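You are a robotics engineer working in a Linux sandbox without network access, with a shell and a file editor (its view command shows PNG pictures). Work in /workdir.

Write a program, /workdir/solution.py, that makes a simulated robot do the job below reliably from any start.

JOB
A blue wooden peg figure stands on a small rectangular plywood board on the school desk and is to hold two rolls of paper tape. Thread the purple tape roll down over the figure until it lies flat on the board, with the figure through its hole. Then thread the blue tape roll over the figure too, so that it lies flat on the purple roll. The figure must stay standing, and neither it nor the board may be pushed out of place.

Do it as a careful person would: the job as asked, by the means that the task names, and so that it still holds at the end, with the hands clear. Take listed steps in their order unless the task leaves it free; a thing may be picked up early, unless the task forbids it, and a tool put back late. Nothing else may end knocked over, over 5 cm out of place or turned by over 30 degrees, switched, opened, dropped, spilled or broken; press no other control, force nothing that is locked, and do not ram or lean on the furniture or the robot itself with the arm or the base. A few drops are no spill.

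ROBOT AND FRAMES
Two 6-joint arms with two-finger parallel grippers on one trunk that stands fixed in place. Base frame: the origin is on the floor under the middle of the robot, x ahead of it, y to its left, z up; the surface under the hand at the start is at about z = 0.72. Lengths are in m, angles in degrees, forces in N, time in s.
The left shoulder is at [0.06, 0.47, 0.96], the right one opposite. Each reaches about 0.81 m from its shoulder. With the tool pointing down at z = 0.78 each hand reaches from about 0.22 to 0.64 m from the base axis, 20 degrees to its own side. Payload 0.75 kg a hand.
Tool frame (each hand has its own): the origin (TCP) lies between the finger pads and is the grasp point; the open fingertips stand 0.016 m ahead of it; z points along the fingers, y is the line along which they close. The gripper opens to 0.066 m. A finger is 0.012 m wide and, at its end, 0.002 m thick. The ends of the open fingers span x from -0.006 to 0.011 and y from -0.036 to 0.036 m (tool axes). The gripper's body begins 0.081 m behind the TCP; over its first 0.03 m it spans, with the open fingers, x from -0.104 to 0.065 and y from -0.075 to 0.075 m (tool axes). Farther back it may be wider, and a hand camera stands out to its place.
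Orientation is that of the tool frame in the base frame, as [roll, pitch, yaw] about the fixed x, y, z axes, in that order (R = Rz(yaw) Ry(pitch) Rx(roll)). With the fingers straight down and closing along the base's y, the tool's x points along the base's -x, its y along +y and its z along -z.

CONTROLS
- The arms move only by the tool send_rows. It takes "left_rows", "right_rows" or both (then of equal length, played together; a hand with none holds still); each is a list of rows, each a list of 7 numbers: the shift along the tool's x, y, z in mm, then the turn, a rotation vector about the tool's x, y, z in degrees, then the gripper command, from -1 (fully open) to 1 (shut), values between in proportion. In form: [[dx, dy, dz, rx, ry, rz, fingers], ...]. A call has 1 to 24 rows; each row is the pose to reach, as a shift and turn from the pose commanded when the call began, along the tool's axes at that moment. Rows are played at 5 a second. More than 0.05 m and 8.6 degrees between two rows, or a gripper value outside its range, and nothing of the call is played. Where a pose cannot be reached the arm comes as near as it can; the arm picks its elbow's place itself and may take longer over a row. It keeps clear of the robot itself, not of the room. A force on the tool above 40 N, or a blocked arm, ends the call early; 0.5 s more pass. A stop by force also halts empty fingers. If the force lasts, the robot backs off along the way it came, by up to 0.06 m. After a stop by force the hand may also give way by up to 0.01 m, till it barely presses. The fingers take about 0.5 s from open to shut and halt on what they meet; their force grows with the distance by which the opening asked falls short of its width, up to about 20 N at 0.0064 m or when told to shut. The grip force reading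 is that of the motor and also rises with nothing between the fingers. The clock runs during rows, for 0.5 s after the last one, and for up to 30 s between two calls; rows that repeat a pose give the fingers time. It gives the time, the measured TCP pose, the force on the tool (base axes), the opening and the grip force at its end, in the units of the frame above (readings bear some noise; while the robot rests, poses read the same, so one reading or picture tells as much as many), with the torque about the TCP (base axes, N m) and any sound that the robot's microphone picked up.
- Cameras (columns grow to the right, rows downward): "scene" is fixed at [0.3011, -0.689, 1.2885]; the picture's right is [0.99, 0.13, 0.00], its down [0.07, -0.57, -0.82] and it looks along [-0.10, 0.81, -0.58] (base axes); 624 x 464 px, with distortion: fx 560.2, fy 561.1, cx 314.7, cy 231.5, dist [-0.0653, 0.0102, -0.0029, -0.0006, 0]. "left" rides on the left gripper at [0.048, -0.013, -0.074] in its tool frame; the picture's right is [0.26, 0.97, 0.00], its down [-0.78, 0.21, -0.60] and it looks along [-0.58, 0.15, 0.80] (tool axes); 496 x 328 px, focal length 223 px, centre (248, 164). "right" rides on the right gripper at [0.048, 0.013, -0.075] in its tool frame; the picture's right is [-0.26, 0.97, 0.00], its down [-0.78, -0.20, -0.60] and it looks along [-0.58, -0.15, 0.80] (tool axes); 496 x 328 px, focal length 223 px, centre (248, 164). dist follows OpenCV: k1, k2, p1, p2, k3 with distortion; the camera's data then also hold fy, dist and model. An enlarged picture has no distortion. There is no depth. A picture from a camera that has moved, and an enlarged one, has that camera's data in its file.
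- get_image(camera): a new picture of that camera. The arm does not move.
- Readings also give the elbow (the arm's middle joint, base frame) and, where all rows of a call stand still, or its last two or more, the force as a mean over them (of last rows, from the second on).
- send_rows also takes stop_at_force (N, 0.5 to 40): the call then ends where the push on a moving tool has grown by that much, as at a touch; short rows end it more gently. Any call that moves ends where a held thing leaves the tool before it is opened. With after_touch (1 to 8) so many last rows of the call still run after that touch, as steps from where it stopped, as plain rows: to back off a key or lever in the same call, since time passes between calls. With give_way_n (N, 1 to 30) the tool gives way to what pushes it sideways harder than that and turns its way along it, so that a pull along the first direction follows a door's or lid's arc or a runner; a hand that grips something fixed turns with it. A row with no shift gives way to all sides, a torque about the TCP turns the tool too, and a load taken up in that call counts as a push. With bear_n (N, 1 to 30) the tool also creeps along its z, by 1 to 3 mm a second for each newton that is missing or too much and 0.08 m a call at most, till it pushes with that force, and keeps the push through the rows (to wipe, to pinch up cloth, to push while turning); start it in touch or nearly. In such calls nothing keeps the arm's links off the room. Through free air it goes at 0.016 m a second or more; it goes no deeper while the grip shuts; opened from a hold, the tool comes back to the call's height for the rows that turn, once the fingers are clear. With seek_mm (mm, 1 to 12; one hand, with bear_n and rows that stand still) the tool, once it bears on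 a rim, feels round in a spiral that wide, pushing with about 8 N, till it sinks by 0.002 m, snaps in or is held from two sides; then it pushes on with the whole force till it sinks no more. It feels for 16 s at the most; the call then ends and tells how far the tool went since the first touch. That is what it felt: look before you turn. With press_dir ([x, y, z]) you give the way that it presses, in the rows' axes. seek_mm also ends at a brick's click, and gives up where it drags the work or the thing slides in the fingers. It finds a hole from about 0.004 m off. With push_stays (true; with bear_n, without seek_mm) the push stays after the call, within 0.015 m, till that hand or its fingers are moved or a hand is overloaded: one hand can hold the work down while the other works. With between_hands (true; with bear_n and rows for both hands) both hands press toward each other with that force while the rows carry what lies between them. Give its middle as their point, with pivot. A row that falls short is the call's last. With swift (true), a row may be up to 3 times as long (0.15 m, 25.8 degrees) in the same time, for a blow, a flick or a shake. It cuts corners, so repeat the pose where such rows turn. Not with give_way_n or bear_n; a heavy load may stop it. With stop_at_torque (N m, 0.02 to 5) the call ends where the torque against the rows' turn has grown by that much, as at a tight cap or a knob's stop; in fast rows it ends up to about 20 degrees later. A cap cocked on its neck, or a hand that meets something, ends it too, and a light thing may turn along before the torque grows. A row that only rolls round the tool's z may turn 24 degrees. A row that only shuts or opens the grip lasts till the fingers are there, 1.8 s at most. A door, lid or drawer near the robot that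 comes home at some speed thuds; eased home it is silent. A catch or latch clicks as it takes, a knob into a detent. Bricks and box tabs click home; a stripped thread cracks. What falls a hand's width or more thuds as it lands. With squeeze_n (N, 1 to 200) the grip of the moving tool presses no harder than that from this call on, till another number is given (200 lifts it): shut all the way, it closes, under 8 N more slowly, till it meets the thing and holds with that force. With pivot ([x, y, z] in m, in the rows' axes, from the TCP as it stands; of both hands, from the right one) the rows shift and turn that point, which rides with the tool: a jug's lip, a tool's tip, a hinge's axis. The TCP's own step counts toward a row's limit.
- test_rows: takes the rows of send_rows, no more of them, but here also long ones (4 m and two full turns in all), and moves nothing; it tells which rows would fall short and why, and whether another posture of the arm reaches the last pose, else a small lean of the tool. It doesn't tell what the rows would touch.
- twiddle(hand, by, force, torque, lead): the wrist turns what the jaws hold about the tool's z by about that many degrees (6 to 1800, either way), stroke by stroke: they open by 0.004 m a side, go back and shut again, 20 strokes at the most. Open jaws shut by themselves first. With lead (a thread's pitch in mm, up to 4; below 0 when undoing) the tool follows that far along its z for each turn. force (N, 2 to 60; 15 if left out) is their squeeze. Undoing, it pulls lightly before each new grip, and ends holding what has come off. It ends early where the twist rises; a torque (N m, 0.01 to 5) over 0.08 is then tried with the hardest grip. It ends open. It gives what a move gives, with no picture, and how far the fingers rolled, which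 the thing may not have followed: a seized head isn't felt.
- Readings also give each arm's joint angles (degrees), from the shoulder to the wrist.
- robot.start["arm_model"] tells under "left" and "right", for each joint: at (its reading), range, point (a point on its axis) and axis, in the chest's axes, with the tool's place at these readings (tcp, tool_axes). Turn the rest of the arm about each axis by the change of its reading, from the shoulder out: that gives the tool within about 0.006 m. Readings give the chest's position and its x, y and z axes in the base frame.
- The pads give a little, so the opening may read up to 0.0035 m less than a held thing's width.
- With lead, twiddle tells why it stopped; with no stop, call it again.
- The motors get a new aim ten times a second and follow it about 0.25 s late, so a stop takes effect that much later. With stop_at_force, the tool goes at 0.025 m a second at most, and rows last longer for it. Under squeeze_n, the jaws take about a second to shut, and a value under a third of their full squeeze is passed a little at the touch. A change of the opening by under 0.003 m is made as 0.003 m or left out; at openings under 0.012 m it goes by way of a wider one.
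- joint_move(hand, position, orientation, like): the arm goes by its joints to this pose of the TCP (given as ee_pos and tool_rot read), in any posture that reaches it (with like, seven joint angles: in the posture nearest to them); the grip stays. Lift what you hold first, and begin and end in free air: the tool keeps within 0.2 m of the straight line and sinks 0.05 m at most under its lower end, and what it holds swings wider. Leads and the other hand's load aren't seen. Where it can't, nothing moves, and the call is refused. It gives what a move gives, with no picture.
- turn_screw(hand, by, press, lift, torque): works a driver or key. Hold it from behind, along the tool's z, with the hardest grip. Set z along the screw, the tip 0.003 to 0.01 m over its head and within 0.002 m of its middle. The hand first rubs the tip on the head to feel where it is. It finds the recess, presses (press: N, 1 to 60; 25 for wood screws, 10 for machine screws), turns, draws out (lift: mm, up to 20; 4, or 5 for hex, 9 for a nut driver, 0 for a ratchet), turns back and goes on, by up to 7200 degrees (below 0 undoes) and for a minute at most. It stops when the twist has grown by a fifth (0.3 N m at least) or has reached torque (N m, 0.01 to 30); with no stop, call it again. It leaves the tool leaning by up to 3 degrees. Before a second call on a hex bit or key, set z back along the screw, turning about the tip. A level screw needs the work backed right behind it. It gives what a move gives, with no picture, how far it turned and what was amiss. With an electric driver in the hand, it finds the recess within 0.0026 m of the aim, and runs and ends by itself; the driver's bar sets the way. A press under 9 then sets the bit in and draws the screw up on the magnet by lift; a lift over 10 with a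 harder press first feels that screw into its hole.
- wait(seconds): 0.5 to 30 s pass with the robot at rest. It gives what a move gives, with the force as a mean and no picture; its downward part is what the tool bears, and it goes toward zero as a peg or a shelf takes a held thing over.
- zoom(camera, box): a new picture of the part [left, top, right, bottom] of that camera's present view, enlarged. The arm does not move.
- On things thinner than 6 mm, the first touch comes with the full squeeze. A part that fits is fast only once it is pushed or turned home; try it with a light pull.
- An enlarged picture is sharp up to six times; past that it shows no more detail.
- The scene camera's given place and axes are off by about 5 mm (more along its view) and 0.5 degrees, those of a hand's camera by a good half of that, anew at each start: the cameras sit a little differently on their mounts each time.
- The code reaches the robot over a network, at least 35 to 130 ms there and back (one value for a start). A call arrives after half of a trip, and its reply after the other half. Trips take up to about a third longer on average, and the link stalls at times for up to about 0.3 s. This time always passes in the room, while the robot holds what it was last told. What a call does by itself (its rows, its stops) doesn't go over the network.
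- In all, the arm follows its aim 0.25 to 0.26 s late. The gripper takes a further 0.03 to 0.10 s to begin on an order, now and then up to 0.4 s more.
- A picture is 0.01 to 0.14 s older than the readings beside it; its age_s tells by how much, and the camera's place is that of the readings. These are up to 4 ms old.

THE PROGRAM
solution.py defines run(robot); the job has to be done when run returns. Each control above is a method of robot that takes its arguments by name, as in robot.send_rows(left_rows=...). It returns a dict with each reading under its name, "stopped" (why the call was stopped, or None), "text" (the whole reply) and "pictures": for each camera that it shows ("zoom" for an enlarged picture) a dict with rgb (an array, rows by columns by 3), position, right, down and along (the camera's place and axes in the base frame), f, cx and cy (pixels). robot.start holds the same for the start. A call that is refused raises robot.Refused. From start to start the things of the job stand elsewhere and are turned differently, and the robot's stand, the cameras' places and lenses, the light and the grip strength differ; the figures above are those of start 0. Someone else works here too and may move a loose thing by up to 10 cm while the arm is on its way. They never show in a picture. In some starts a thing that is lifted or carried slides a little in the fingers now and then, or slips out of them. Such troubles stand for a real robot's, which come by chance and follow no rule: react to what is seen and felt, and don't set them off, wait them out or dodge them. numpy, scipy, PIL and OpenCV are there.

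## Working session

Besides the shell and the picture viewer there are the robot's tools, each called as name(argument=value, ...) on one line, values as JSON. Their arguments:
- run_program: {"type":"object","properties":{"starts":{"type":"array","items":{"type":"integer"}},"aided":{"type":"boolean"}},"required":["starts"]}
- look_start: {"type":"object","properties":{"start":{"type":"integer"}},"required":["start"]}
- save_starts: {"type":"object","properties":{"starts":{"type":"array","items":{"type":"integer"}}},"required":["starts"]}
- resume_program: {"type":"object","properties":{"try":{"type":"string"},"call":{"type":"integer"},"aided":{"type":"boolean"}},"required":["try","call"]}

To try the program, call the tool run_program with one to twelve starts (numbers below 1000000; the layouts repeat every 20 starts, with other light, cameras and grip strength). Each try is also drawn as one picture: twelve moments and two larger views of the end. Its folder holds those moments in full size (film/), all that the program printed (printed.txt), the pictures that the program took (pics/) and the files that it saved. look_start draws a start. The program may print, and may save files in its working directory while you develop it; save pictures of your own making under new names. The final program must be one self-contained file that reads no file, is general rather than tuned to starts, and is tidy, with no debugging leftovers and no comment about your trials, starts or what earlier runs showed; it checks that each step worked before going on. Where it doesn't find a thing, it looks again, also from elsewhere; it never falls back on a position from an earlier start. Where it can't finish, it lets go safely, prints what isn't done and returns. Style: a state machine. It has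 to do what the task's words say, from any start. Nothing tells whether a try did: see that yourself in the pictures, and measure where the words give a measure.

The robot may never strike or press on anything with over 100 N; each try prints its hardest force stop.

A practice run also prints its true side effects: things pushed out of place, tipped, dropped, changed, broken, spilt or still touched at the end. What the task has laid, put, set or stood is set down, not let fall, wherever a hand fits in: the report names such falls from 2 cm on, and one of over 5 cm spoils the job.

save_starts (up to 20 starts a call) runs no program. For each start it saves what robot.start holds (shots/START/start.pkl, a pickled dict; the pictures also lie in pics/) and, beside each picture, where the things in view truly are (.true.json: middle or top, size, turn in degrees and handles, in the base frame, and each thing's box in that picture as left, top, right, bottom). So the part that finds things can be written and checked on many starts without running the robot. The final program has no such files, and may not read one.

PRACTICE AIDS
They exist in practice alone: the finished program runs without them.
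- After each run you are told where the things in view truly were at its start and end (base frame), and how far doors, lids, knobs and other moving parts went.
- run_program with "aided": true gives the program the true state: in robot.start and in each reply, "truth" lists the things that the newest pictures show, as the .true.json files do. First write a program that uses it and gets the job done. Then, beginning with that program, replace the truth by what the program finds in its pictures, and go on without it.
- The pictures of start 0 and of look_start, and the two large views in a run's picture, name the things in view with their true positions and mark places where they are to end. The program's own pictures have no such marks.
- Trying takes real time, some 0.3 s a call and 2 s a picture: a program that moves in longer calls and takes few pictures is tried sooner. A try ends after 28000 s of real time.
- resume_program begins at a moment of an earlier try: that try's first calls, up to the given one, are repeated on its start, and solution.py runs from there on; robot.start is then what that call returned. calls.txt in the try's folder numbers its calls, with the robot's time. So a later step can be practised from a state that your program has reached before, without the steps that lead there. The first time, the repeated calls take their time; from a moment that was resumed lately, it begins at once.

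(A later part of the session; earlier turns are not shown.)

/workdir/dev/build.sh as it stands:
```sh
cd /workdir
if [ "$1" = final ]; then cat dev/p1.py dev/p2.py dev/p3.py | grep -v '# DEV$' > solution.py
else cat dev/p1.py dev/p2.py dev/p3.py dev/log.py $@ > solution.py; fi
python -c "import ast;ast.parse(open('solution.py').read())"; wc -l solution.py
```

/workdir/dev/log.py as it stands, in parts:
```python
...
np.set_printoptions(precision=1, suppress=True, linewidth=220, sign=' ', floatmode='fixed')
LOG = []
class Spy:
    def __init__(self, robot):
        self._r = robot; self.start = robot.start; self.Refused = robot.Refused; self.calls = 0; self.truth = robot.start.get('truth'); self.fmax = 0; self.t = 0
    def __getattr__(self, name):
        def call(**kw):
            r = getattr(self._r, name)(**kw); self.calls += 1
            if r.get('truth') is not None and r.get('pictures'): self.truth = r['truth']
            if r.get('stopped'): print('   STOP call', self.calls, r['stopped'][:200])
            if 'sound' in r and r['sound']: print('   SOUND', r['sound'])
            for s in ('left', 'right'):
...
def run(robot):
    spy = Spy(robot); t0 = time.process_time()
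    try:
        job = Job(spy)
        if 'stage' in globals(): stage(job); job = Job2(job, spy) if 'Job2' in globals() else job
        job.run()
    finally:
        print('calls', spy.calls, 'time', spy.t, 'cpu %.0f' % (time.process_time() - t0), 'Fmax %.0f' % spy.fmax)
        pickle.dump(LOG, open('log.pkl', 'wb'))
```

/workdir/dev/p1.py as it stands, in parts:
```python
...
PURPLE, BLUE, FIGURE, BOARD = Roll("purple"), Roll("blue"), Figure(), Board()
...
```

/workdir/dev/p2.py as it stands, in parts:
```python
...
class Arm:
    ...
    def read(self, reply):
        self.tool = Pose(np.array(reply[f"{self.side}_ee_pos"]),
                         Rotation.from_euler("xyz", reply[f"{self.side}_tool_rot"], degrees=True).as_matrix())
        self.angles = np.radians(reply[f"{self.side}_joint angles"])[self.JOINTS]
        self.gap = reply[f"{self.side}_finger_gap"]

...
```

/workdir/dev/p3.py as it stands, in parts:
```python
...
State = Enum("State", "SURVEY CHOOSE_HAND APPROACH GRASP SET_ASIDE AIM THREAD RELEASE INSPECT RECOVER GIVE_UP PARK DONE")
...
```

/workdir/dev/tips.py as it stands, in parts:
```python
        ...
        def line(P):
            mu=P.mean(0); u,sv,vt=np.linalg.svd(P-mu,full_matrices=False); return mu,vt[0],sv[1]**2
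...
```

```bash
cd /workdir; cat dev/p3.py
```

```text
# ---------------------------------------------------------------------------------------- job

TIP = np.array([0.005, 0.0, FINGER_REACH])  # the middle between the fingers' ends, in the tool frame
TIP_CORNERS = np.array([(x, y, FINGER_REACH) for x in (-0.001, 0.010) for y in (-0.036, 0.036)])
GRIP_DEPTH = 0.0045     # the fingers' ends reach this far below the roll's middle
HOVER_HEIGHT = 0.1      # of the roll's middle above the board, for the first look at the figure
THREADING_REACH = EASY_STRETCH + HAND_LENGTH * np.sin(np.radians(28))
SWINGS = np.radians([0, 15, -15, 30, -30, 45, -45, 60, -60, 75, -75, 90, -90])
LOOKOUTS = [(0.36, -0.18), (0.36, 0.14), (0.5, -0.04), (0.42, -0.36), (0.48, 0.3), (0.28, -0.03)]

# Points of the open hand (tool frame): the widening fingers, the body's front and the camera.
HAND_POINTS = np.array(
    [(0.002 + x * (0.008 + 0.3 * back), side * (0.033 + y * (0.003 + 0.4 * back)), FINGER_REACH - back)
     for back in np.linspace(0, 0.097, 12) for x in (-1, 0, 1) for y in (0, 0.5, 1) for side in (-1, 1)]
    + [(x, y, -0.081) for x in np.linspace(-0.104, 0.065, 12) for y in np.linspace(-0.075, 0.075, 11)]
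    + [(x, y, -0.062) for x in np.linspace(0.03, 0.07, 4) for y in np.linspace(-0.035, 0.035, 6)])
FOOTPRINTS = np.array([(x, side * y, 0.0) for x in np.linspace(-0.012, 0.012, 7)
                       for y in np.linspace(0.029, 0.05, 8) for side in (-1, 1)])

State = Enum("State", "SURVEY CHOOSE_HAND APPROACH GRASP SET_ASIDE AIM THREAD RELEASE INSPECT RECOVER GIVE_UP PARK DONE")


def gripping_pose(roll, axes):
    """The tool's pose with these axes and the fingers on both sides of the roll."""
    return Pose(roll.point - GRIP_DEPTH * roll.axis - axes @ TIP, axes)


class Job:
    """The state machine. Each state is the method of its name and returns the next state."""
    MOST_VISITS = 16

    def __init__(self, robot):
        self.robot = robot
        self.arms = [Arm(robot, side) for side in ("right", "left")]
        self.stand = Stand()
        self.places = {}      # where the things were last seen
        self.desk_spots = []  # where rolls have lain, so where there is desk
        self.overview = None  # the last picture of the scene camera
        self.lookout = 0      # how many views the present search has used up
        self.aside = None     # where the roll is to be set down instead of being threaded
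        self.picked = None    # where it lay, as the hand saw it
        self.lean = self.swing = 0.0
        self.axes = np.eye(3)
        self.trouble = None

    @property
    def roll(self):
        return BLUE if self.stand.rolls else PURPLE

    @property
    def carried(self):
        return self.arm.held.carried_by(self.arm.tool)

    def run(self):
        state, visits = State.SURVEY, Counter()
        while state is not State.DONE:
            visits[state] += 1
            if visits[state] > self.MOST_VISITS:
                self.trouble = self.trouble or f"{state.name} failed too often"
                state = {State.GIVE_UP: State.PARK, State.PARK: State.DONE}.get(state, State.GIVE_UP)
                continue
            print(state.name, self.roll.colour, self.arm.side)  # DEV
            try:
                state = getattr(self, state.name.lower())()
            except (Dropped, Blocked, self.robot.Refused) as error:
                print(f"{state.name}: {type(error).__name__} {error}")
                state = state if state in (State.GIVE_UP, State.PARK) else State.RECOVER
        for roll in (PURPLE, BLUE):
            if roll not in self.stand.rolls:
                print(f"Not done: the {roll.colour} roll isn't on the figure ({self.trouble}).")
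        if len(self.stand.rolls) == 2:
            print("Done: both rolls lie flat around the standing figure.")

    # Finding the things

    def survey(self):
        """Looks from one place after another till the figure and the next roll are found."""
        while self.lookout < 2 * (len(LOOKOUTS) + 3):
            view = self.next_view()
            known = [(shape, self.places[shape]) for shape in [FIGURE] if shape in self.places]
            for roll in (PURPLE, BLUE)[len(self.stand.rolls):]:
                seen = find(view, roll)
                if seen:
                    self.places[roll] = seen
                    self.desk_spots.append(seen.point)
            if not known:
                seen = find(view, FIGURE, [(roll, self.places[roll]) for roll in (PURPLE, BLUE) if roll in self.places])
                if seen:
                    self.places[FIGURE] = seen
            if FIGURE in self.places and self.roll in self.places:
                return State.CHOOSE_HAND
        self.trouble = "the figure" if FIGURE not in self.places else f"the {self.roll.colour} roll"
        self.trouble += " wasn't found"
        return State.GIVE_UP

    def next_view(self):
        """The scene camera, the hand from higher up, the scene camera past the arms, then each lookout."""
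        number = self.lookout % (len(LOOKOUTS) + 3)
        self.lookout += 1
        if number == 1:
            return self.look_at(self.arm.tool.point, 0.22)
        if number > 2:
            point = np.append(LOOKOUTS[number - 3], DESK_Z)
            self.take_turn(min(self.arms, key=lambda arm: arm.distance(point)))
            return self.look_at(point, 0.22)
        if number == 2:
            for arm in (self.arm, *self.arms):
                arm.travel(arm.home)
        self.overview = View(self.robot.get_image(camera="scene")["pictures"]["scene"])
        return self.overview

    def take_turn(self, arm):
        for other in self.arms:
            if other is not arm:
                other.park()
        self.arm = arm

    def look_at(self, point, height):
        """A picture of a place on the desk, from that high and a little short of it."""
        heading, lean = self.arm.heading(point), self.arm.lean_for(point) or LEANS[-1]
        back = min(height * np.tan(lean) + 0.025, self.arm.distance(point) - 0.24)
        station = np.append(point[:2], DESK_Z + height) - back * level_direction(heading)
        self.arm.travel(Pose(station, tool_axes(heading, lean)))
        return self.arm.look()

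    # Picking up

    def choose_hand(self):
        """Takes the hand that reaches both the roll and the figure, or one that brings the roll nearer."""
        roll, figure = self.places[self.roll].point, self.places[FIGURE].point
        arm = min(self.arms, key=lambda arm: max(arm.distance(roll), arm.distance(figure)))
        fetcher, threader = (min(self.arms, key=lambda arm: arm.distance(point)) for point in (roll, figure))
        self.aside = None
        if fetcher is not threader and max(arm.distance(roll), arm.distance(figure)) > THREADING_REACH:
            self.aside = self.handover_spot(fetcher, threader)
            arm = arm if self.aside is None else fetcher
        if arm.lean_for(roll) is None or arm.lean_for(figure if self.aside is None else self.aside) is None:
            self.trouble = "out of reach"
            return State.GIVE_UP
        self.take_turn(arm)
        return State.APPROACH

    def handover_spot(self, fetcher, threader):
        """A bare spot, well off the board and among the known places, that both hands reach; or None."""
        figure = self.places[FIGURE].point
        known = np.array([figure, *self.desk_spots])
        board = Pose(figure, self.stand.pose.frame if self.stand.pose else np.eye(3))
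        half = np.array([BOARD_LENGTH, BOARD_WIDTH if self.stand.pose else BOARD_LENGTH]) / 2
        costs = {}
        for x in np.arange(known[:, 0].min(), known[:, 0].max(), 0.01):
            for y in np.arange(known[:, 1].min(), known[:, 1].max(), 0.01):
                spot = np.array([x, y, DESK_Z])
                room = np.linalg.norm(np.maximum(abs(upright(spot).inside(board).point[:2]) - half, 0))
                reach = max(threader.distance(spot) + 0.015, fetcher.distance(spot))
                if room > 0.045 and reach < THREADING_REACH:
                    area = np.vstack([circle(spot, UP, radius, 24) for radius in (0.01, 0.025, 0.04)])
                    costs[x, y] = max(reach, 0.6) - 2 * min(room, 0.07) + 0.2 * clutter(self.overview, area, spot)
        return np.append(min(costs, key=costs.get), DESK_Z) if costs else None

    def approach(self):
        """Looks at the roll from above and chooses how to turn the hand for it."""
        expected = self.places[self.roll]
        view = self.look_at(expected.point, TRAVEL_Z - DESK_Z + 0.01)
        self.picked = find(view, self.roll)
        if not self.picked:
            del self.places[self.roll]
            return State.SURVEY
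        if np.linalg.norm((self.picked.point - expected.point)[:2]) > 0.035:
            self.places[self.roll] = self.picked
            return State.CHOOSE_HAND
        goal = self.places[FIGURE].point if self.aside is None else self.aside
        figure = self.places[FIGURE].point + self.picked.point - expected.point
        foot = self.picked.point - ROLL_HEIGHT / 2 * UP
        costs = {}
        for swing in SWINGS:
            lean = max(self.arm.lean_for(self.picked.point, swing) or LEANS[-1], self.arm.lean_for(goal))
            heading = self.arm.heading(foot) + swing
            tool = gripping_pose(self.picked, tool_axes(heading, lean))
            hand = tool.point + HAND_POINTS @ tool.frame.T - figure
            room = np.linalg.norm(hand[hand[:, 2] < FIGURE_HEIGHT + 0.015, :2], axis=1).min()
            costs[swing, lean] = (clutter(view, foot + FOOTPRINTS @ turn(heading * UP).T, foot)
                                  + 0.12 * abs(swing) + 0.4 * lean + 80 * max(0, 0.04 - room)
                                  + 100 * max(0, self.arm.stretch(tool.point, tool.frame) - FULL_STRETCH))
        print("   costs", " ".join("%d/%d:%.2f" % (round(np.degrees(k[0])), round(np.degrees(k[1])), c) for k, c in costs.items()))  # DEV
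        self.swing, self.lean = min(costs, key=costs.get)
        return State.GRASP

    def grasp(self):
        """Comes down around the roll, measuring it again at each height, shuts the fingers and lifts."""
        arm, roll = self.arm, self.picked
        level = tool_axes(arm.heading(roll.point) + self.swing, self.lean)
        axes = level
        arm.go(gripping_pose(roll, axes).shifted(0.1 * UP))
        for height, leeway in [(0.045, 0.025), (0.018, 0.008)] + [(0.0, 0.005)] * 4:
            arm.move(gripping_pose(roll, axes).shifted(height * roll.axis), pace=0.012, touch=height == 0)
            seen = follow(arm.look(), self.roll, roll)
            if not seen or np.linalg.norm(seen.point - roll.point) > leeway or degrees_between(seen.axis, UP) > 30:
                break
            roll = seen
            if height > 0 and degrees_between(axes @ level.T @ UP, roll.axis) > 1.5:
                axes = turn_between(UP, roll.axis) @ level
            miss = arm.tool.point + arm.tool.frame @ TIP - roll.point + GRIP_DEPTH * roll.axis
            print("   grasp", height, "miss", miss * 1000, "axis", np.degrees(roll.axis[:2]), "z", round((roll.point[2] - 0.7275) * 1000, 1), "shift", np.median(arm.camera_shifts or [np.zeros(3)], axis=0) * 1000)  # DEV
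            if height == 0 and np.linalg.norm(miss) < 0.003 and abs(miss @ roll.axis) < 0.0018:
                arm.set_grip(SHUT)
                if abs(arm.gap - 2 * ROLL_RADIUS) > 0.008:
                    break
                self.picked, arm.held = roll, roll.inside(arm.tool)
                self.lookout = 0
                arm.rise(TRAVEL_Z)
                return State.AIM if self.aside is None else State.SET_ASIDE
        if arm.grip == SHUT:
            arm.set_grip(OPEN)
        return State.APPROACH

    def measure_held(self, view, others=()):
        """Measures how the roll sits in the fingers now. Tells whether it was seen."""
        for slide in (0.0, 0.008):
            seen = follow(view, self.roll, self.carried.shifted(-slide * UP), others, tilt=10)
            if seen:
                self.arm.held = seen.inside(self.arm.tool)
                return True
        return False

    def levelled(self, point, up, most=20):
        """Tool axes that bring the held roll flat at the point, by most degrees and as far as the arm allows."""
        axis = self.axes @ self.arm.held.axis
        tilt = degrees_between(axis, up)
        limit = max(FULL_STRETCH, self.arm.stretch(point, self.axes))
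        for angle in np.arange(min(tilt, most), 1, -1) if tilt > 2.5 else []:
            axes = turn(np.radians(angle) * unit(np.cross(axis, up))) @ self.axes
            if self.arm.stretch(point, axes) <= limit and degrees_between(axes[:, 2], -up) < 40:
                return axes
        return self.axes

    def bring(self, point, **options):
        """Moves the held roll's middle to the point."""
        self.arm.move(Pose(point - self.axes @ self.arm.held.point, self.axes), **options)

    def room_below(self, surface):
        """How far the hand may come down till the roll is all but on the surface, the fingers clear of it."""
        roll, tool = self.carried.inside(surface), self.arm.tool.inside(surface)
        rim = circle(roll.point - ROLL_HEIGHT / 2 * roll.axis, roll.axis, ROLL_RADIUS)
        return min(rim[:, 2].min() - 0.002, (tool.point + TIP_CORNERS @ tool.frame.T)[:, 2].min() - 0.0035)

    def set_aside(self):
        """Sets the roll down on the desk: for the other hand, or where it lay, to grip it anew."""
        arm, surface = self.arm, self.picked.shifted(-ROLL_HEIGHT / 2 * self.picked.axis)
        if self.aside is not None:
            self.places[self.roll], way = upright(self.aside + ROLL_HEIGHT / 2 * UP), self.aside - self.places[self.roll].point
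            surface = surface.shifted(way - UP * (way @ surface.axis) / surface.axis[2])
            self.swing = 0.0
        self.axes = tool_axes(arm.heading(surface.point) + self.swing, self.lean)
        arm.travel(Pose(np.append(surface.point[:2], TRAVEL_Z), self.axes))
        self.measure_held(arm.look(close_up=True))
        self.axes = self.levelled(surface.point, surface.axis)
        self.bring(surface.point + 0.03 * surface.axis, pace=0.015)
        self.measure_held(arm.look(close_up=True))
        self.bring(self.carried.point - (self.room_below(surface) + 0.003) * surface.axis, pace=0.005, touch=True)
        arm.set_grip(OPEN)
        arm.rise(TRAVEL_Z)
        return State.CHOOSE_HAND

    # Threading

    def aim(self):
        """Carries the roll over the figure, and measures the figure and the roll's seat in the fingers."""
        arm, figure = self.arm, self.places[FIGURE].point
        heading = arm.heading(figure)
        self.axes = tool_axes(heading, self.lean)
        for ahead, aside, higher in [(0, 0, 0), (-0.015, 0.02, 0.01), (-0.06, -0.03, 0.04), (-0.1, 0.05, 0.08)]:
            point = np.append(figure[:2], BOARD_Z + HOVER_HEIGHT) + turn(heading * UP) @ (ahead, aside, higher)
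            arm.travel(Pose(point - self.axes @ arm.held.point, self.axes))
            view = arm.look(close_up=higher < 0.02)
            if not self.measure_held(view):
                return State.SET_ASIDE
            if self.stand.locate(view, [(self.roll, self.carried)]):
                break
        else:
            self.stand.pose = None
            del self.places[FIGURE]
            self.aside = None
            return State.SET_ASIDE
        figure = self.stand.place(FIGURE)
        if np.linalg.norm((figure.point - self.places[FIGURE].point)[:2]) > 0.035:
            self.places[FIGURE] = figure
            return State.AIM if (arm.lean_for(figure.point) or np.inf) <= self.lean + 0.04 else State.SET_ASIDE
        return State.THREAD

    def thread(self):
        """Lowers the roll over the figure in short steps, centring it by a new picture at each."""
        arm = self.arm
        for _ in range(30):
            figure = self.stand.place(FIGURE)
            offset = self.carried.inside(figure).point
            miss, over_head = np.linalg.norm(offset[:2]), offset[2] - ROLL_HEIGHT / 2 - FIGURE_HEIGHT
            room = self.room_below(figure.shifted(self.stand.top * figure.axis))
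            self.dev_step(offset, room)  # DEV
            if room < 0.002:
                return State.RELEASE
            self.axes = self.levelled(figure.point, figure.axis, most=20 if over_head > 0.015 else 4)
            if over_head > 0.005 and not self.sits_well(figure.axis):
                return State.SET_ASIDE
            if miss > 0.003:
                step = max(over_head - 0.018, 0)
            else:
                step = room if room < 0.008 else min(0.012 + max(over_head - 0.01, 0), room - 0.005)
            self.bring(figure.point + (offset[2] - step) * figure.axis, pace=0.005, touch=step > room - 0.002)
            view = arm.look(close_up=True)
            seen = self.measure_held(view, self.stand.things())
            seen &= self.stand.follow(view, [(self.roll, self.carried)])
            if not seen and over_head - step > 0:
                return State.AIM
        return State.RECOVER

    def sits_well(self, up):
        """Whether the fingers still have a fair hold of the roll and can bring it flat enough."""
        held = self.arm.held
        return (held.point - TIP) @ held.axis > -0.0045 and degrees_between(self.axes @ held.axis, up) < 11

    def release(self):
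        self.arm.set_grip(OPEN)
        self.arm.rise(self.arm.tool.point[2] + 0.07, self.stand.pose.axis)
        return State.INSPECT

    def inspect(self):
        """Checks, from more than one place if need be, that the roll lies flat around the standing figure."""
        roll, figure = self.roll, self.stand.place(FIGURE).point
        self.stand.add(roll)
        for aside, height in [(0, 0.12), (0.04, 0.14)]:
            view = self.look_at(figure + turn(self.arm.heading(figure) * UP) @ (0, aside, 0), height)
            if self.stand.locate(view) and all(self.stand.shows(view, part) for part in self.stand.rolls):
                print("   parts", {(s.colour, s is FIGURE): p.point * 1000 for s, p in self.stand.parts.items()})  # DEV
                self.lookout = 0
                if roll is BLUE:
                    return State.PARK
                return State.CHOOSE_HAND if BLUE in self.places else State.SURVEY
        self.stand.remove(roll)
        del self.places[roll]
        return State.SURVEY

    # Setbacks and the end

    def recover(self):
        """Gets the hand clear after a slip or a blocked move, and finds out where the roll is."""
        arm = self.arm
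        if arm.held:
            arm.rise(TRAVEL_Z)
            self.aside = None
            return State.SET_ASIDE
        arm.set_grip(OPEN)
        arm.rise(TRAVEL_Z)
        if self.stand.pose and np.linalg.norm((arm.tool.point - self.stand.pose.point)[:2]) < 0.04:
            return State.INSPECT
        self.places.pop(self.roll, None)
        return State.SURVEY

    def give_up(self):
        if self.arm.held:
            self.aside = None
            self.set_aside()
        return State.PARK

    def park(self):
        self.arm.park()
        return State.DONE


def run(robot):
    Job(robot).run()
```

```bash
cd /workdir; python - <<'E'
import re
s=open('dev/log.py').read()
s=s.replace("LOG = []\n","LOG = []\nimport builtins\nDEV = []\nSTATES = []\ndef print(*a):\n    line = ' '.join(str(x) for x in a); DEV.append(line)\n    w = line.split()\n    if w and w[0] in State.__members__ and len(w) == 3: STATES.append(w[0][:4].lower() + ('' if w[0] != 'GRASP' else '(%s,%s)' % (w[1][0], w[2][0])))\n    elif not line.startswith(' ') or 'STOP' in line or 'SOUND' in line: STATES.append('[%s]' % line.strip()[:110])\n")
s=s.replace("        pickle.dump(LOG","        builtins.print(' '.join(STATES)); open('dev.txt', 'w').write('\\n'.join(DEV) + '\\n')\n        pickle.dump(LOG")
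open('dev/log.py','w').write(s)
s=open('dev/p3.py').read()
s=s.replace("""            known = [(shape, self.places[shape]) for shape in [FIGURE] if shape in self.places]
""","")
s=s.replace("            if not known:\n","            if FIGURE not in self.places:\n")
s=s.replace("""        roll, figure = self.places[self.roll].point, self.places[FIGURE].point
        arm = min(""","""        if FIGURE not in self.places or self.roll not in self.places:
            return State.SURVEY
        roll, figure = self.places[self.roll].point, self.places[FIGURE].point
        arm = min(""")
s=s.replace("""                if roll is BLUE:
                    return State.PARK
                return State.CHOOSE_HAND if BLUE in self.places else State.SURVEY
""","""                return State.PARK if roll is BLUE else State.CHOOSE_HAND
""")
s=s.replace("""            del self.places[FIGURE]
            self.aside = None
""","""            del self.places[FIGURE]
""")
open('dev/p3.py','w').write(s)
E
sh dev/build.sh; ls runs | tail -5; ls runs/007_start1; du -sh runs; df -h /workdir | tail -1; nproc
```

```text
1157 solution.py
006_start4
006_start8
007_start0
007_start1
007_start4
calls.txt
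film
film.png
log.pkl
pics
printed.txt
solution.py
175M	runs
/dev/vda        252G  1.7G   80G   3% /
2
```

run_program(starts=[2,3,5,6,7,8,9,10], aided=true)

```text
start 2: the program ran to its end; ended at 255 s after 187 calls; force stops 0; side effects: none; picture: runs/008_start2/film.png
truly, at the start (base frame, m): paper tape roll middle [0.294, -0.22, 0.727], turned -30.0 degrees; plywood plaque middle [0.41, -0.11, 0.724], turned -90.0 degrees; paper tape roll middle [0.298, -0.016, 0.727], turned 6.0 degrees; wooden peg figure middle [0.41, -0.11, 0.758], turned -90.0 degrees; plywood offcut middle [0.508, 0.109, 0.729], turned -115.0 degrees; plywood offcut middle [0.531, 0.131, 0.735], turned -39.0 degrees; plywood offcut middle [0.52, 0.122, 0.723], turned -70.0 degrees; drawing paper middle [0.545, 0.168, 0.72], its own corners [[0.397, 0.273, 0.721], [0.396, 0.063, 0.721], [0.693, 0.063, 0.72], [0.694, 0.273, 0.72]], 100% lying open; twine reel middle [0.492, -0.315, 0.736], turned -86.0 degrees; button middle [0.532, -0.18, 0.722], turned -96.0 degrees; pink paper middle [0.43, -0.48, 0.732], its own corners [[0.288, -0.383, 0.732], [0.292, -0.582, 0.732], [0.572, -0.578, 0.732], [0.568, -0.378, 0.732]], 100% lying open; pink folder middle [0.425, -0.48, 0.726], turned -88.0 degrees; button middle [0.534, -0.216, 0.722], turned -99.0 degrees; button middle [0.568, -0.183, 0.722], turned -76.0 degrees; button middle [0.568, -0.214, 0.722], turned -93.0 degrees; button middle [0.531, -0.248, 0.722], turned -73.0 degrees
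truly, at the end (base frame, m): paper tape roll middle [0.295, -0.218, 0.727], turned -36.0 degrees; plywood plaque middle [0.41, -0.11, 0.724], turned -90.0 degrees; paper tape roll middle [0.298, -0.016, 0.727], turned 6.0 degrees; stapler arm middle [0.464, 0.456, 0.835], turned to -0.0 degrees (shut 0.0, open 16.0); stapler middle [0.465, 0.458, 0.803], turned -112.0 degrees; plywood star middle [0.388, 0.456, 0.726], turned -68.0 degrees; clear box middle [0.45, 0.458, 0.754], turned -90.0 degrees; pink paper middle [0.43, -0.48, 0.732], its own corners [[0.288, -0.383, 0.732], [0.292, -0.582, 0.732], [0.572, -0.578, 0.732], [0.568, -0.378, 0.732]], 100% lying open; pink folder middle [0.425, -0.48, 0.726], turned -88.0 degrees; clear bead case lid middle [0.558, 0.338, 0.803], turned to -0.0 degrees (shut 0.0, open 105.0); clear box middle [0.495, 0.338, 0.754], turned -90.0 degrees; twine reel middle [0.492, -0.315, 0.736], turned -86.0 degrees; wooden bead middle [0.52, 0.36, 0.735], turned -66.0 degrees; wooden bead middle [0.52, 0.339, 0.735], turned -102.0 degrees; wooden bead middle [0.523, 0.316, 0.735], turned -77.0 degrees; wooden bead middle [0.546, 0.362, 0.735], turned -111.0 degrees
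truly, parts that move: stapler arm turns from 0 (shut) to 16 (open) degrees: -0 at the start, -0 to -0 on the way, -0 at the end; clear bead case lid turns from 0 (shut) to 105 (open) degrees: -0 at the start, -0 to -0 on the way, -0 at the end
surv choo appr gras(p,r) aim set_ choo surv choo appr gras(p,r) aim thre aim thre aim thre aim thre aim thre aim thre aim thre aim thre aim thre aim thre aim thre aim thre aim thre aim thre aim thre give park [Not done: the purple roll isn't on the figure (AIM failed too often).] [Not done: the blue roll isn't on the figure (AIM failed too often).] [calls 187 time 255.1 cpu 19 Fmax 24]

start 3: the program ran to its end; ended at 99 s after 73 calls; force stops 0; side effects: none; picture: runs/008_start3/film.png
truly, at the start (base frame, m): paper tape roll middle [0.532, -0.223, 0.727], turned -15.0 degrees; plywood plaque middle [0.46, -0.11, 0.724], turned -90.0 degrees; paper tape roll middle [0.352, 0.029, 0.727], turned -4.0 degrees; wooden peg figure middle [0.46, -0.11, 0.758], turned -90.0 degrees; twine reel middle [0.542, -0.315, 0.736], turned -86.0 degrees; pink paper middle [0.48, -0.48, 0.732], its own corners [[0.338, -0.382, 0.732], [0.342, -0.582, 0.732], [0.622, -0.578, 0.732], [0.618, -0.378, 0.732]], 100% lying open; pink folder middle [0.475, -0.48, 0.726], turned -88.0 degrees; button middle [0.581, -0.247, 0.722], turned -72.0 degrees; plywood offcut middle [0.558, 0.109, 0.729], turned -115.0 degrees; lamp shade middle [0.728, -0.255, 1.164], turned to 0.0 degrees (shut -50.0, open 50.0); button middle [0.584, -0.216, 0.722], turned -99.0 degrees; plywood offcut middle [0.581, 0.131, 0.735], turned -39.0 degrees; plywood offcut middle [0.57, 0.122, 0.723], turned -70.0 degrees; twine reel middle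 [0.643, -0.302, 0.736], turned -65.0 degrees; button middle [0.616, -0.247, 0.722], turned -90.0 degrees; button middle [0.582, -0.18, 0.722], turned -96.0 degrees
truly, at the end (base frame, m): paper tape roll middle [0.459, -0.11, 0.735], turned 4.0 degrees; plywood plaque middle [0.46, -0.11, 0.724], turned -90.0 degrees; paper tape roll middle [0.462, -0.108, 0.75], turned -6.0 degrees; stapler arm middle [0.514, 0.456, 0.835], turned to -0.0 degrees (shut 0.0, open 16.0); stapler middle [0.515, 0.458, 0.803], turned -112.0 degrees; plywood star middle [0.437, 0.456, 0.726], turned -68.0 degrees; clear box middle [0.5, 0.458, 0.754], turned -90.0 degrees; pink paper middle [0.48, -0.48, 0.732], its own corners [[0.338, -0.382, 0.732], [0.342, -0.582, 0.732], [0.622, -0.578, 0.732], [0.618, -0.378, 0.732]], 100% lying open; pink folder middle [0.475, -0.48, 0.726], turned -88.0 degrees; clear box middle [0.545, 0.338, 0.754], turned -90.0 degrees; clear bead case lid middle [0.608, 0.338, 0.803], turned to -0.0 degrees (shut 0.0, open 105.0); twine reel middle [0.542, -0.315, 0.736], turned -86.0 degrees; wooden bead middle [0.57, 0.36, 0.735], turned -66.0 degrees; wooden bead middle [0.57, 0.339, 0.735], turned -102.0 degrees; wooden bead middle [0.573, 0.316, 0.735], turned -77.0 degrees; wooden bead middle [0.596, 0.362, 0.735], turned -111.0 degrees
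truly, parts that move: lamp shade turns from -50 (shut) to 50 (open) degrees: 0 at the start, 0 to 0 on the way, 0 at the end; stapler arm turns from 0 (shut) to 16 (open) degrees: -0 at the start, -0 to -0 on the way, -0 at the end; clear bead case lid turns from 0 (shut) to 105 (open) degrees: -0 at the start, -0 to -0 on the way, -0 at the end
surv choo appr gras(p,r) appr choo appr gras(p,r) aim thre rele insp choo appr gras(b,r) aim thre rele insp park [Done: both rolls lie flat around the standing figure.] [calls 73 time 99.3 cpu 8 Fmax 27]

start 5: the program ran to its end; ended at 188 s after 112 calls; force stops 0; side effects: none; picture: runs/008_start5/film.png
truly, at the start (base frame, m): paper tape roll middle [0.345, -0.234, 0.727], turned 81.0 degrees; plywood plaque middle [0.46, -0.06, 0.724], turned -90.0 degrees; paper tape roll middle [0.337, 0.122, 0.727], turned -82.0 degrees; twine reel middle [0.542, -0.265, 0.736], turned -86.0 degrees; wooden peg figure middle [0.46, -0.06, 0.758], turned -90.0 degrees; pink paper middle [0.48, -0.43, 0.732], its own corners [[0.338, -0.333, 0.732], [0.342, -0.532, 0.732], [0.622, -0.528, 0.732], [0.618, -0.328, 0.732]], 100% lying open; pink folder middle [0.475, -0.43, 0.726], turned -88.0 degrees; button middle [0.581, -0.198, 0.722], turned -73.0 degrees; button middle [0.584, -0.166, 0.722], turned -99.0 degrees; button middle [0.582, -0.13, 0.722], turned -96.0 degrees; button middle [0.616, -0.198, 0.722], turned -90.0 degrees; twine reel middle [0.643, -0.252, 0.736], turned -65.0 degrees; button middle [0.618, -0.164, 0.722], turned -93.0 degrees; button middle [0.618, -0.133, 0.722], turned -76.0 degrees; plywood offcut middle [0.558, 0.159, 0.729], turned -115.0 degrees
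truly, at the end (base frame, m): paper tape roll middle [0.462, -0.059, 0.735], turned 88.0 degrees; plywood plaque middle [0.46, -0.06, 0.724], turned -90.0 degrees; paper tape roll middle [0.458, -0.06, 0.75], turned -114.0 degrees; pink paper middle [0.48, -0.43, 0.732], its own corners [[0.338, -0.333, 0.732], [0.342, -0.532, 0.732], [0.622, -0.528, 0.732], [0.618, -0.328, 0.732]], 100% lying open; pink folder middle [0.475, -0.43, 0.726], turned -88.0 degrees; clear box middle [0.545, 0.388, 0.754], turned -90.0 degrees; twine reel middle [0.542, -0.265, 0.736], turned -86.0 degrees; button middle [0.581, -0.198, 0.722], turned -73.0 degrees; plywood offcut middle [0.581, 0.181, 0.735], turned -39.0 degrees; drawing paper middle [0.595, 0.218, 0.72], its own corners [[0.447, 0.323, 0.721], [0.447, 0.113, 0.721], [0.743, 0.113, 0.72], [0.744, 0.323, 0.72]], 100% lying open; plywood offcut middle [0.558, 0.159, 0.729], turned -115.0 degrees; plywood offcut middle [0.57, 0.172, 0.723], turned -70.0 degrees; twine reel middle [0.643, -0.252, 0.736], turned -65.0 degrees; wooden peg figure middle [0.46, -0.06, 0.758], turned -90.0 degrees; button middle [0.584, -0.166, 0.722], turned -99.0 degrees; button middle [0.616, -0.198, 0.722], turned -90.0 degrees
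truly, parts that move: clear bead case lid turns from 0 (shut) to 105 (open) degrees: -0 at the start, -0 to -0 on the way, -0 at the end; stapler arm turns from 0 (shut) to 16 (open) degrees: -0 at the start, -0 to -0 on the way, -0 at the end
surv choo appr gras(p,r) aim thre rele insp choo appr gras(b,l) set_ choo appr gras(b,r) appr choo appr gras(b,l) set_ choo appr gras(b,r) aim thre rele insp park [Done: both rolls lie flat around the standing figure.] [calls 112 time 187.9 cpu 9 Fmax 25]

start 6: the program ran to its end; ended at 135 s after 89 calls; force stops 0; side effects: none; picture: runs/008_start6/film.png
truly, at the start (base frame, m): paper tape roll middle [0.362, -0.232, 0.727], turned 91.0 degrees; plywood plaque middle [0.46, -0.06, 0.724], turned -90.0 degrees; paper tape roll middle [0.409, 0.153, 0.727], turned -77.0 degrees; wooden peg figure middle [0.46, -0.06, 0.758], turned -90.0 degrees; twine reel middle [0.542, -0.265, 0.736], turned -86.0 degrees; button middle [0.584, -0.166, 0.722], turned -99.0 degrees; button middle [0.581, -0.198, 0.722], turned -73.0 degrees; button middle [0.582, -0.13, 0.722], turned -96.0 degrees; lamp shade middle [0.728, -0.205, 1.164], turned to 0.0 degrees (shut -50.0, open 50.0); plywood offcut middle [0.558, 0.159, 0.729], turned -115.0 degrees; button middle [0.616, -0.198, 0.722], turned -90.0 degrees; button middle [0.618, -0.164, 0.722], turned -93.0 degrees; button middle [0.618, -0.133, 0.722], turned -76.0 degrees; pink paper middle [0.48, -0.43, 0.732], its own corners [[0.338, -0.333, 0.732], [0.342, -0.532, 0.732], [0.622, -0.528, 0.732], [0.618, -0.328, 0.732]], 100% lying open
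truly, at the end (base frame, m): paper tape roll middle [0.46, -0.06, 0.735], turned 111.0 degrees; plywood plaque middle [0.46, -0.06, 0.724], turned -90.0 degrees; paper tape roll middle [0.461, -0.059, 0.75], turned -113.0 degrees; pink paper middle [0.48, -0.43, 0.732], its own corners [[0.338, -0.333, 0.732], [0.342, -0.532, 0.732], [0.622, -0.528, 0.732], [0.618, -0.328, 0.732]], 100% lying open; pink folder middle [0.475, -0.43, 0.726], turned -88.0 degrees; clear box middle [0.545, 0.388, 0.754], turned -90.0 degrees; twine reel middle [0.542, -0.265, 0.736], turned -86.0 degrees; clear bead case middle [0.61, 0.388, 0.761], turned -90.0 degrees; button middle [0.581, -0.198, 0.722], turned -73.0 degrees; lamp arm middle [0.726, -0.556, 1.069], turned to -0.0 degrees (shut -25.0, open 15.0); plywood offcut middle [0.581, 0.181, 0.735], turned -39.0 degrees; drawing paper middle [0.595, 0.218, 0.72], its own corners [[0.447, 0.323, 0.721], [0.447, 0.113, 0.721], [0.743, 0.113, 0.72], [0.744, 0.323, 0.72]], 100% lying open; plywood offcut middle [0.558, 0.159, 0.729], turned -115.0 degrees; plywood offcut middle [0.57, 0.172, 0.723], turned -70.0 degrees; twine reel middle [0.643, -0.252, 0.736], turned -65.0 degrees; wooden peg figure middle [0.461, -0.06, 0.758], turned -91.0 degrees
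truly, parts that move: lamp shade turns from -50 (shut) to 50 (open) degrees: 0 at the start, 0 to 0 on the way, 0 at the end; clear bead case lid turns from 0 (shut) to 105 (open) degrees: -0 at the start, -0 to -0 on the way, -0 at the end; stool seat turns from 0 (shut) to 3600 (open) degrees: -0 at the start, -0 to -0 on the way, -0 at the end; stapler arm turns from 0 (shut) to 16 (open) degrees: -0 at the start, -0 to -0 on the way, -0 at the end; lamp arm turns from -25 (shut) to 15 (open) degrees: -0 at the start, -0 to -0 on the way, -0 at the end
surv choo appr gras(p,r) aim thre rele insp choo appr gras(b,l) set_ choo appr gras(b,r) aim thre rele insp park [Done: both rolls lie flat around the standing figure.] [calls 89 time 135.0 cpu 9 Fmax 26]

start 7: the program ran to its end; ended at 137 s after 93 calls; force stops 0; side effects: none; picture: runs/008_start7/film.png
truly, at the start (base frame, m): paper tape roll middle [0.51, -0.227, 0.727], turned -126.0 degrees; plywood plaque middle [0.51, -0.11, 0.724], turned -90.0 degrees; paper tape roll middle [0.449, 0.076, 0.727], turned -48.0 degrees; wooden peg figure middle [0.51, -0.11, 0.758], turned -90.0 degrees; plywood offcut middle [0.608, 0.109, 0.729], turned -115.0 degrees; plywood offcut middle [0.631, 0.131, 0.735], turned -39.0 degrees; plywood offcut middle [0.62, 0.122, 0.723], turned -70.0 degrees; drawing paper middle [0.645, 0.168, 0.72], its own corners [[0.497, 0.273, 0.721], [0.496, 0.063, 0.721], [0.793, 0.063, 0.72], [0.794, 0.273, 0.72]], 100% lying open; twine reel middle [0.592, -0.315, 0.736], turned -86.0 degrees
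truly, at the end (base frame, m): paper tape roll middle [0.511, -0.11, 0.735], turned -128.0 degrees; plywood plaque middle [0.51, -0.11, 0.724], turned -90.0 degrees; paper tape roll middle [0.512, -0.11, 0.75], turned -64.0 degrees; stapler middle [0.565, 0.458, 0.803], turned -112.0 degrees; plywood star middle [0.488, 0.456, 0.726], turned -68.0 degrees; clear box middle [0.55, 0.458, 0.754], turned -90.0 degrees; pink paper middle [0.53, -0.48, 0.732], its own corners [[0.388, -0.383, 0.732], [0.392, -0.582, 0.732], [0.672, -0.578, 0.732], [0.668, -0.378, 0.732]], 100% lying open; pink folder middle [0.525, -0.48, 0.726], turned -88.0 degrees; clear box middle [0.595, 0.338, 0.754], turned -90.0 degrees; twine reel middle [0.592, -0.315, 0.736], turned -86.0 degrees; clear bead case lid middle [0.658, 0.338, 0.803], turned to -0.0 degrees (shut 0.0, open 105.0); wooden bead middle [0.62, 0.36, 0.735], turned -66.0 degrees; wooden bead middle [0.62, 0.339, 0.735], turned -102.0 degrees; wooden bead middle [0.623, 0.316, 0.735], turned -77.0 degrees; wooden bead middle [0.646, 0.362, 0.735], turned -111.0 degrees; wooden peg figure middle [0.511, -0.11, 0.758], turned -90.0 degrees
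truly, parts that move: clear bead case lid turns from 0 (shut) to 105 (open) degrees: -0 at the start, -0 to -0 on the way, -0 at the end
surv choo appr gras(p,r) aim thre rele insp choo appr gras(b,l) set_ choo appr gras(b,r) aim thre rele insp park [Done: both rolls lie flat around the standing figure.] [calls 93 time 136.7 cpu 10 Fmax 27]

start 8: the program ran to its end; ended at 271 s after 167 calls; force stops 0; side effects: none; picture: runs/008_start8/film.png
truly, at the start (base frame, m): paper tape roll middle [0.384, -0.152, 0.727], turned -123.0 degrees; plywood plaque middle [0.51, -0.01, 0.724], turned -90.0 degrees; paper tape roll middle [0.438, 0.161, 0.727], turned -86.0 degrees; wooden peg figure middle [0.51, -0.01, 0.758], turned -90.0 degrees; twine reel middle [0.592, -0.215, 0.736], turned -86.0 degrees; plywood offcut middle [0.608, 0.209, 0.729], turned -115.0 degrees; plywood offcut middle [0.631, 0.231, 0.735], turned -39.0 degrees; plywood offcut middle [0.62, 0.222, 0.723], turned -70.0 degrees; button middle [0.631, -0.148, 0.722], turned -73.0 degrees; button middle [0.634, -0.116, 0.722], turned -99.0 degrees; button middle [0.632, -0.081, 0.722], turned -96.0 degrees; pink paper middle [0.53, -0.38, 0.732], its own corners [[0.388, -0.283, 0.732], [0.392, -0.482, 0.732], [0.672, -0.478, 0.732], [0.668, -0.278, 0.732]], 100% lying open; drawing paper middle [0.645, 0.268, 0.72], its own corners [[0.497, 0.373, 0.721], [0.497, 0.163, 0.721], [0.794, 0.163, 0.72], [0.794, 0.373, 0.72]], 100% lying open; pink folder middle [0.525, -0.38, 0.726], turned -88.0 degrees; button middle [0.666, -0.148, 0.722], turned -90.0 degrees; clear bead case lid middle [0.658, 0.438, 0.803], turned to -0.0 degrees (shut 0.0, open 105.0)
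truly, at the end (base frame, m): paper tape roll middle [0.513, -0.005, 0.735], turned -77.0 degrees; plywood plaque middle [0.51, -0.01, 0.724], turned -90.0 degrees; paper tape roll middle [0.512, -0.007, 0.75], turned -103.0 degrees; stapler arm middle [0.564, 0.556, 0.835], turned to -0.0 degrees (shut 0.0, open 16.0); pink paper middle [0.53, -0.38, 0.732], its own corners [[0.388, -0.283, 0.732], [0.392, -0.482, 0.732], [0.672, -0.478, 0.732], [0.668, -0.278, 0.732]], 100% lying open; pink folder middle [0.525, -0.38, 0.726], turned -88.0 degrees; plywood star middle [0.488, 0.556, 0.726], turned -68.0 degrees; stapler middle [0.565, 0.558, 0.803], turned -112.0 degrees; clear box middle [0.595, 0.438, 0.754], turned -90.0 degrees; clear box middle [0.55, 0.558, 0.754], turned -90.0 degrees; clear bead case lid middle [0.658, 0.438, 0.803], turned to -0.0 degrees (shut 0.0, open 105.0); wooden bead middle [0.62, 0.439, 0.735], turned -102.0 degrees; wooden bead middle [0.62, 0.46, 0.735], turned -66.0 degrees; clear bead case middle [0.66, 0.438, 0.761], turned -90.0 degrees; twine reel middle [0.592, -0.215, 0.736], turned -86.0 degrees; plywood offcut middle [0.608, 0.209, 0.729], turned -115.0 degrees
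truly, parts that move: clear bead case lid turns from 0 (shut) to 105 (open) degrees: -0 at the start, -0 to -0 on the way, -0 at the end; stool seat turns from 0 (shut) to 3600 (open) degrees: -0 at the start, -0 to -0 on the way, -0 at the end; stapler arm turns from 0 (shut) to 16 (open) degrees: -0 at the start, -0 to -0 on the way, -0 at the end
surv choo appr gras(p,r) aim thre aim thre rele insp choo appr gras(b,l) set_ choo appr gras(b,r) aim thre rele insp surv choo appr surv choo appr surv choo appr surv choo appr surv choo appr surv choo appr surv choo appr surv choo appr surv choo appr surv give park [Not done: the blue roll isn't on the figure (the blue roll wasn't found).] [calls 167 time 270.8 cpu 13 Fmax 25]

start 9: the program ran to its end; ended at 98 s after 70 calls; force stops 0; side effects: none; picture: runs/008_start9/film.png
truly, at the start (base frame, m): paper tape roll middle [0.394, -0.222, 0.727], turned 5.0 degrees; plywood plaque middle [0.46, -0.06, 0.724], turned -90.0 degrees; paper tape roll middle [0.36, 0.101, 0.727], turned 133.0 degrees; wooden peg figure middle [0.46, -0.06, 0.758], turned -90.0 degrees; twine reel middle [0.542, -0.265, 0.736], turned -86.0 degrees; button middle [0.581, -0.198, 0.722], turned -73.0 degrees; button middle [0.584, -0.166, 0.722], turned -99.0 degrees; button middle [0.582, -0.13, 0.722], turned -96.0 degrees; plywood offcut middle [0.558, 0.159, 0.729], turned -115.0 degrees; button middle [0.616, -0.198, 0.722], turned -90.0 degrees; pink paper middle [0.48, -0.43, 0.732], its own corners [[0.338, -0.333, 0.732], [0.342, -0.532, 0.732], [0.622, -0.528, 0.732], [0.618, -0.328, 0.732]], 100% lying open; plywood offcut middle [0.581, 0.181, 0.735], turned -39.0 degrees; button middle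 [0.618, -0.164, 0.722], turned -93.0 degrees; plywood offcut middle [0.57, 0.172, 0.723], turned -70.0 degrees; pink folder middle [0.475, -0.43, 0.726], turned -88.0 degrees; button middle [0.618, -0.133, 0.722], turned -76.0 degrees
truly, at the end (base frame, m): paper tape roll middle [0.459, -0.061, 0.735], turned 20.0 degrees; plywood plaque middle [0.46, -0.06, 0.724], turned -90.0 degrees; paper tape roll middle [0.46, -0.059, 0.75], turned 111.0 degrees; stapler arm middle [0.514, 0.506, 0.835], turned to -0.0 degrees (shut 0.0, open 16.0); stapler middle [0.515, 0.508, 0.803], turned -112.0 degrees; pink paper middle [0.48, -0.43, 0.732], its own corners [[0.338, -0.333, 0.732], [0.342, -0.532, 0.732], [0.622, -0.528, 0.732], [0.618, -0.328, 0.732]], 100% lying open; plywood star middle [0.438, 0.506, 0.726], turned -68.0 degrees; pink folder middle [0.475, -0.43, 0.726], turned -88.0 degrees; clear box middle [0.5, 0.508, 0.754], turned -90.0 degrees; clear box middle [0.545, 0.388, 0.754], turned -90.0 degrees; clear bead case lid middle [0.608, 0.388, 0.803], turned to -0.0 degrees (shut 0.0, open 105.0); wooden bead middle [0.57, 0.41, 0.735], turned -66.0 degrees; wooden bead middle [0.57, 0.389, 0.735], turned -102.0 degrees; wooden bead middle [0.573, 0.366, 0.735], turned -77.0 degrees; twine reel middle [0.542, -0.265, 0.736], turned -86.0 degrees; clear bead case middle [0.61, 0.388, 0.761], turned -90.0 degrees
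truly, parts that move: stapler arm turns from 0 (shut) to 16 (open) degrees: -0 at the start, -0 to -0 on the way, -0 at the end; clear bead case lid turns from 0 (shut) to 105 (open) degrees: -0 at the start, -0 to -0 on the way, -0 at the end
surv choo appr gras(p,r) aim thre rele insp choo appr surv choo appr gras(b,r) aim thre rele insp park [Done: both rolls lie flat around the standing figure.] [calls 70 time 97.6 cpu 9 Fmax 27]

start 10: the program ran to its end; ended at 450 s after 286 calls; force stops 0; side effects: none; picture: runs/008_start10/film.png
truly, at the start (base frame, m): paper tape roll middle [0.471, -0.202, 0.727], turned 44.0 degrees; plywood plaque middle [0.46, -0.01, 0.724], turned -90.0 degrees; paper tape roll middle [0.345, 0.08, 0.727], turned 134.0 degrees; wooden peg figure middle [0.46, -0.01, 0.758], turned -90.0 degrees; twine reel middle [0.542, -0.215, 0.736], turned -86.0 degrees; plywood offcut middle [0.558, 0.209, 0.729], turned -115.0 degrees; plywood offcut middle [0.581, 0.231, 0.735], turned -39.0 degrees; plywood offcut middle [0.57, 0.222, 0.723], turned -70.0 degrees; button middle [0.581, -0.147, 0.722], turned -72.0 degrees; pink paper middle [0.48, -0.38, 0.732], its own corners [[0.338, -0.282, 0.732], [0.342, -0.482, 0.732], [0.622, -0.478, 0.732], [0.618, -0.278, 0.732]], 100% lying open; button middle [0.584, -0.116, 0.722], turned -99.0 degrees; pink folder middle [0.475, -0.38, 0.726], turned -88.0 degrees; button middle [0.582, -0.08, 0.722], turned -96.0 degrees; button middle [0.616, -0.147, 0.722], turned -90.0 degrees; button middle [0.618, -0.114, 0.722], turned -93.0 degrees; lamp shade middle [0.728, -0.155, 1.164], turned to 0.0 degrees (shut -50.0, open 50.0)
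truly, at the end (base frame, m): paper tape roll middle [0.475, -0.197, 0.727], turned 59.0 degrees; plywood plaque middle [0.46, -0.01, 0.724], turned -90.0 degrees; paper tape roll middle [0.345, 0.08, 0.727], turned 134.0 degrees; stapler arm middle [0.514, 0.556, 0.835], turned to -0.0 degrees (shut 0.0, open 16.0); pink paper middle [0.48, -0.38, 0.732], its own corners [[0.338, -0.282, 0.732], [0.342, -0.482, 0.732], [0.622, -0.478, 0.732], [0.618, -0.278, 0.732]], 100% lying open; pink folder middle [0.475, -0.38, 0.726], turned -88.0 degrees; stapler middle [0.515, 0.558, 0.803], turned -112.0 degrees; plywood star middle [0.437, 0.556, 0.726], turned -68.0 degrees; clear box middle [0.545, 0.438, 0.754], turned -90.0 degrees; clear bead case lid middle [0.608, 0.438, 0.803], turned to -0.0 degrees (shut 0.0, open 105.0); clear box middle [0.5, 0.558, 0.754], turned -90.0 degrees; wooden bead middle [0.573, 0.416, 0.735], turned -77.0 degrees; wooden bead middle [0.57, 0.439, 0.735], turned -102.0 degrees; wooden bead middle [0.57, 0.46, 0.735], turned -66.0 degrees; clear bead case middle [0.61, 0.438, 0.761], turned -90.0 degrees; wooden bead middle [0.598, 0.414, 0.735], turned -85.0 degrees
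truly, parts that move: lamp shade turns from -50 (shut) to 50 (open) degrees: 0 at the start, 0 to 0 on the way, 0 at the end; stapler arm turns from 0 (shut) to 16 (open) degrees: -0 at the start, -0 to -0 on the way, -0 at the end; clear bead case lid turns from 0 (shut) to 105 (open) degrees: -0 at the start, -0 to -0 on the way, -0 at the end
surv choo appr gras(p,r) aim set_ choo surv choo appr gras(p,r) aim set_ choo surv choo appr gras(p,r) aim set_ choo surv choo appr gras(p,r) aim set_ choo surv choo appr gras(p,r) aim set_ choo surv choo appr gras(p,r) aim set_ choo surv choo appr gras(p,r) aim set_ choo surv choo appr gras(p,r) aim set_ choo surv give park [Not done: the purple roll isn't on the figure (CHOOSE_HAND failed too often).] [Not done: the blue roll isn't on the figure (CHOOSE_HAND failed too often).] [calls 286 time 450.4 cpu 22 Fmax 27]
```

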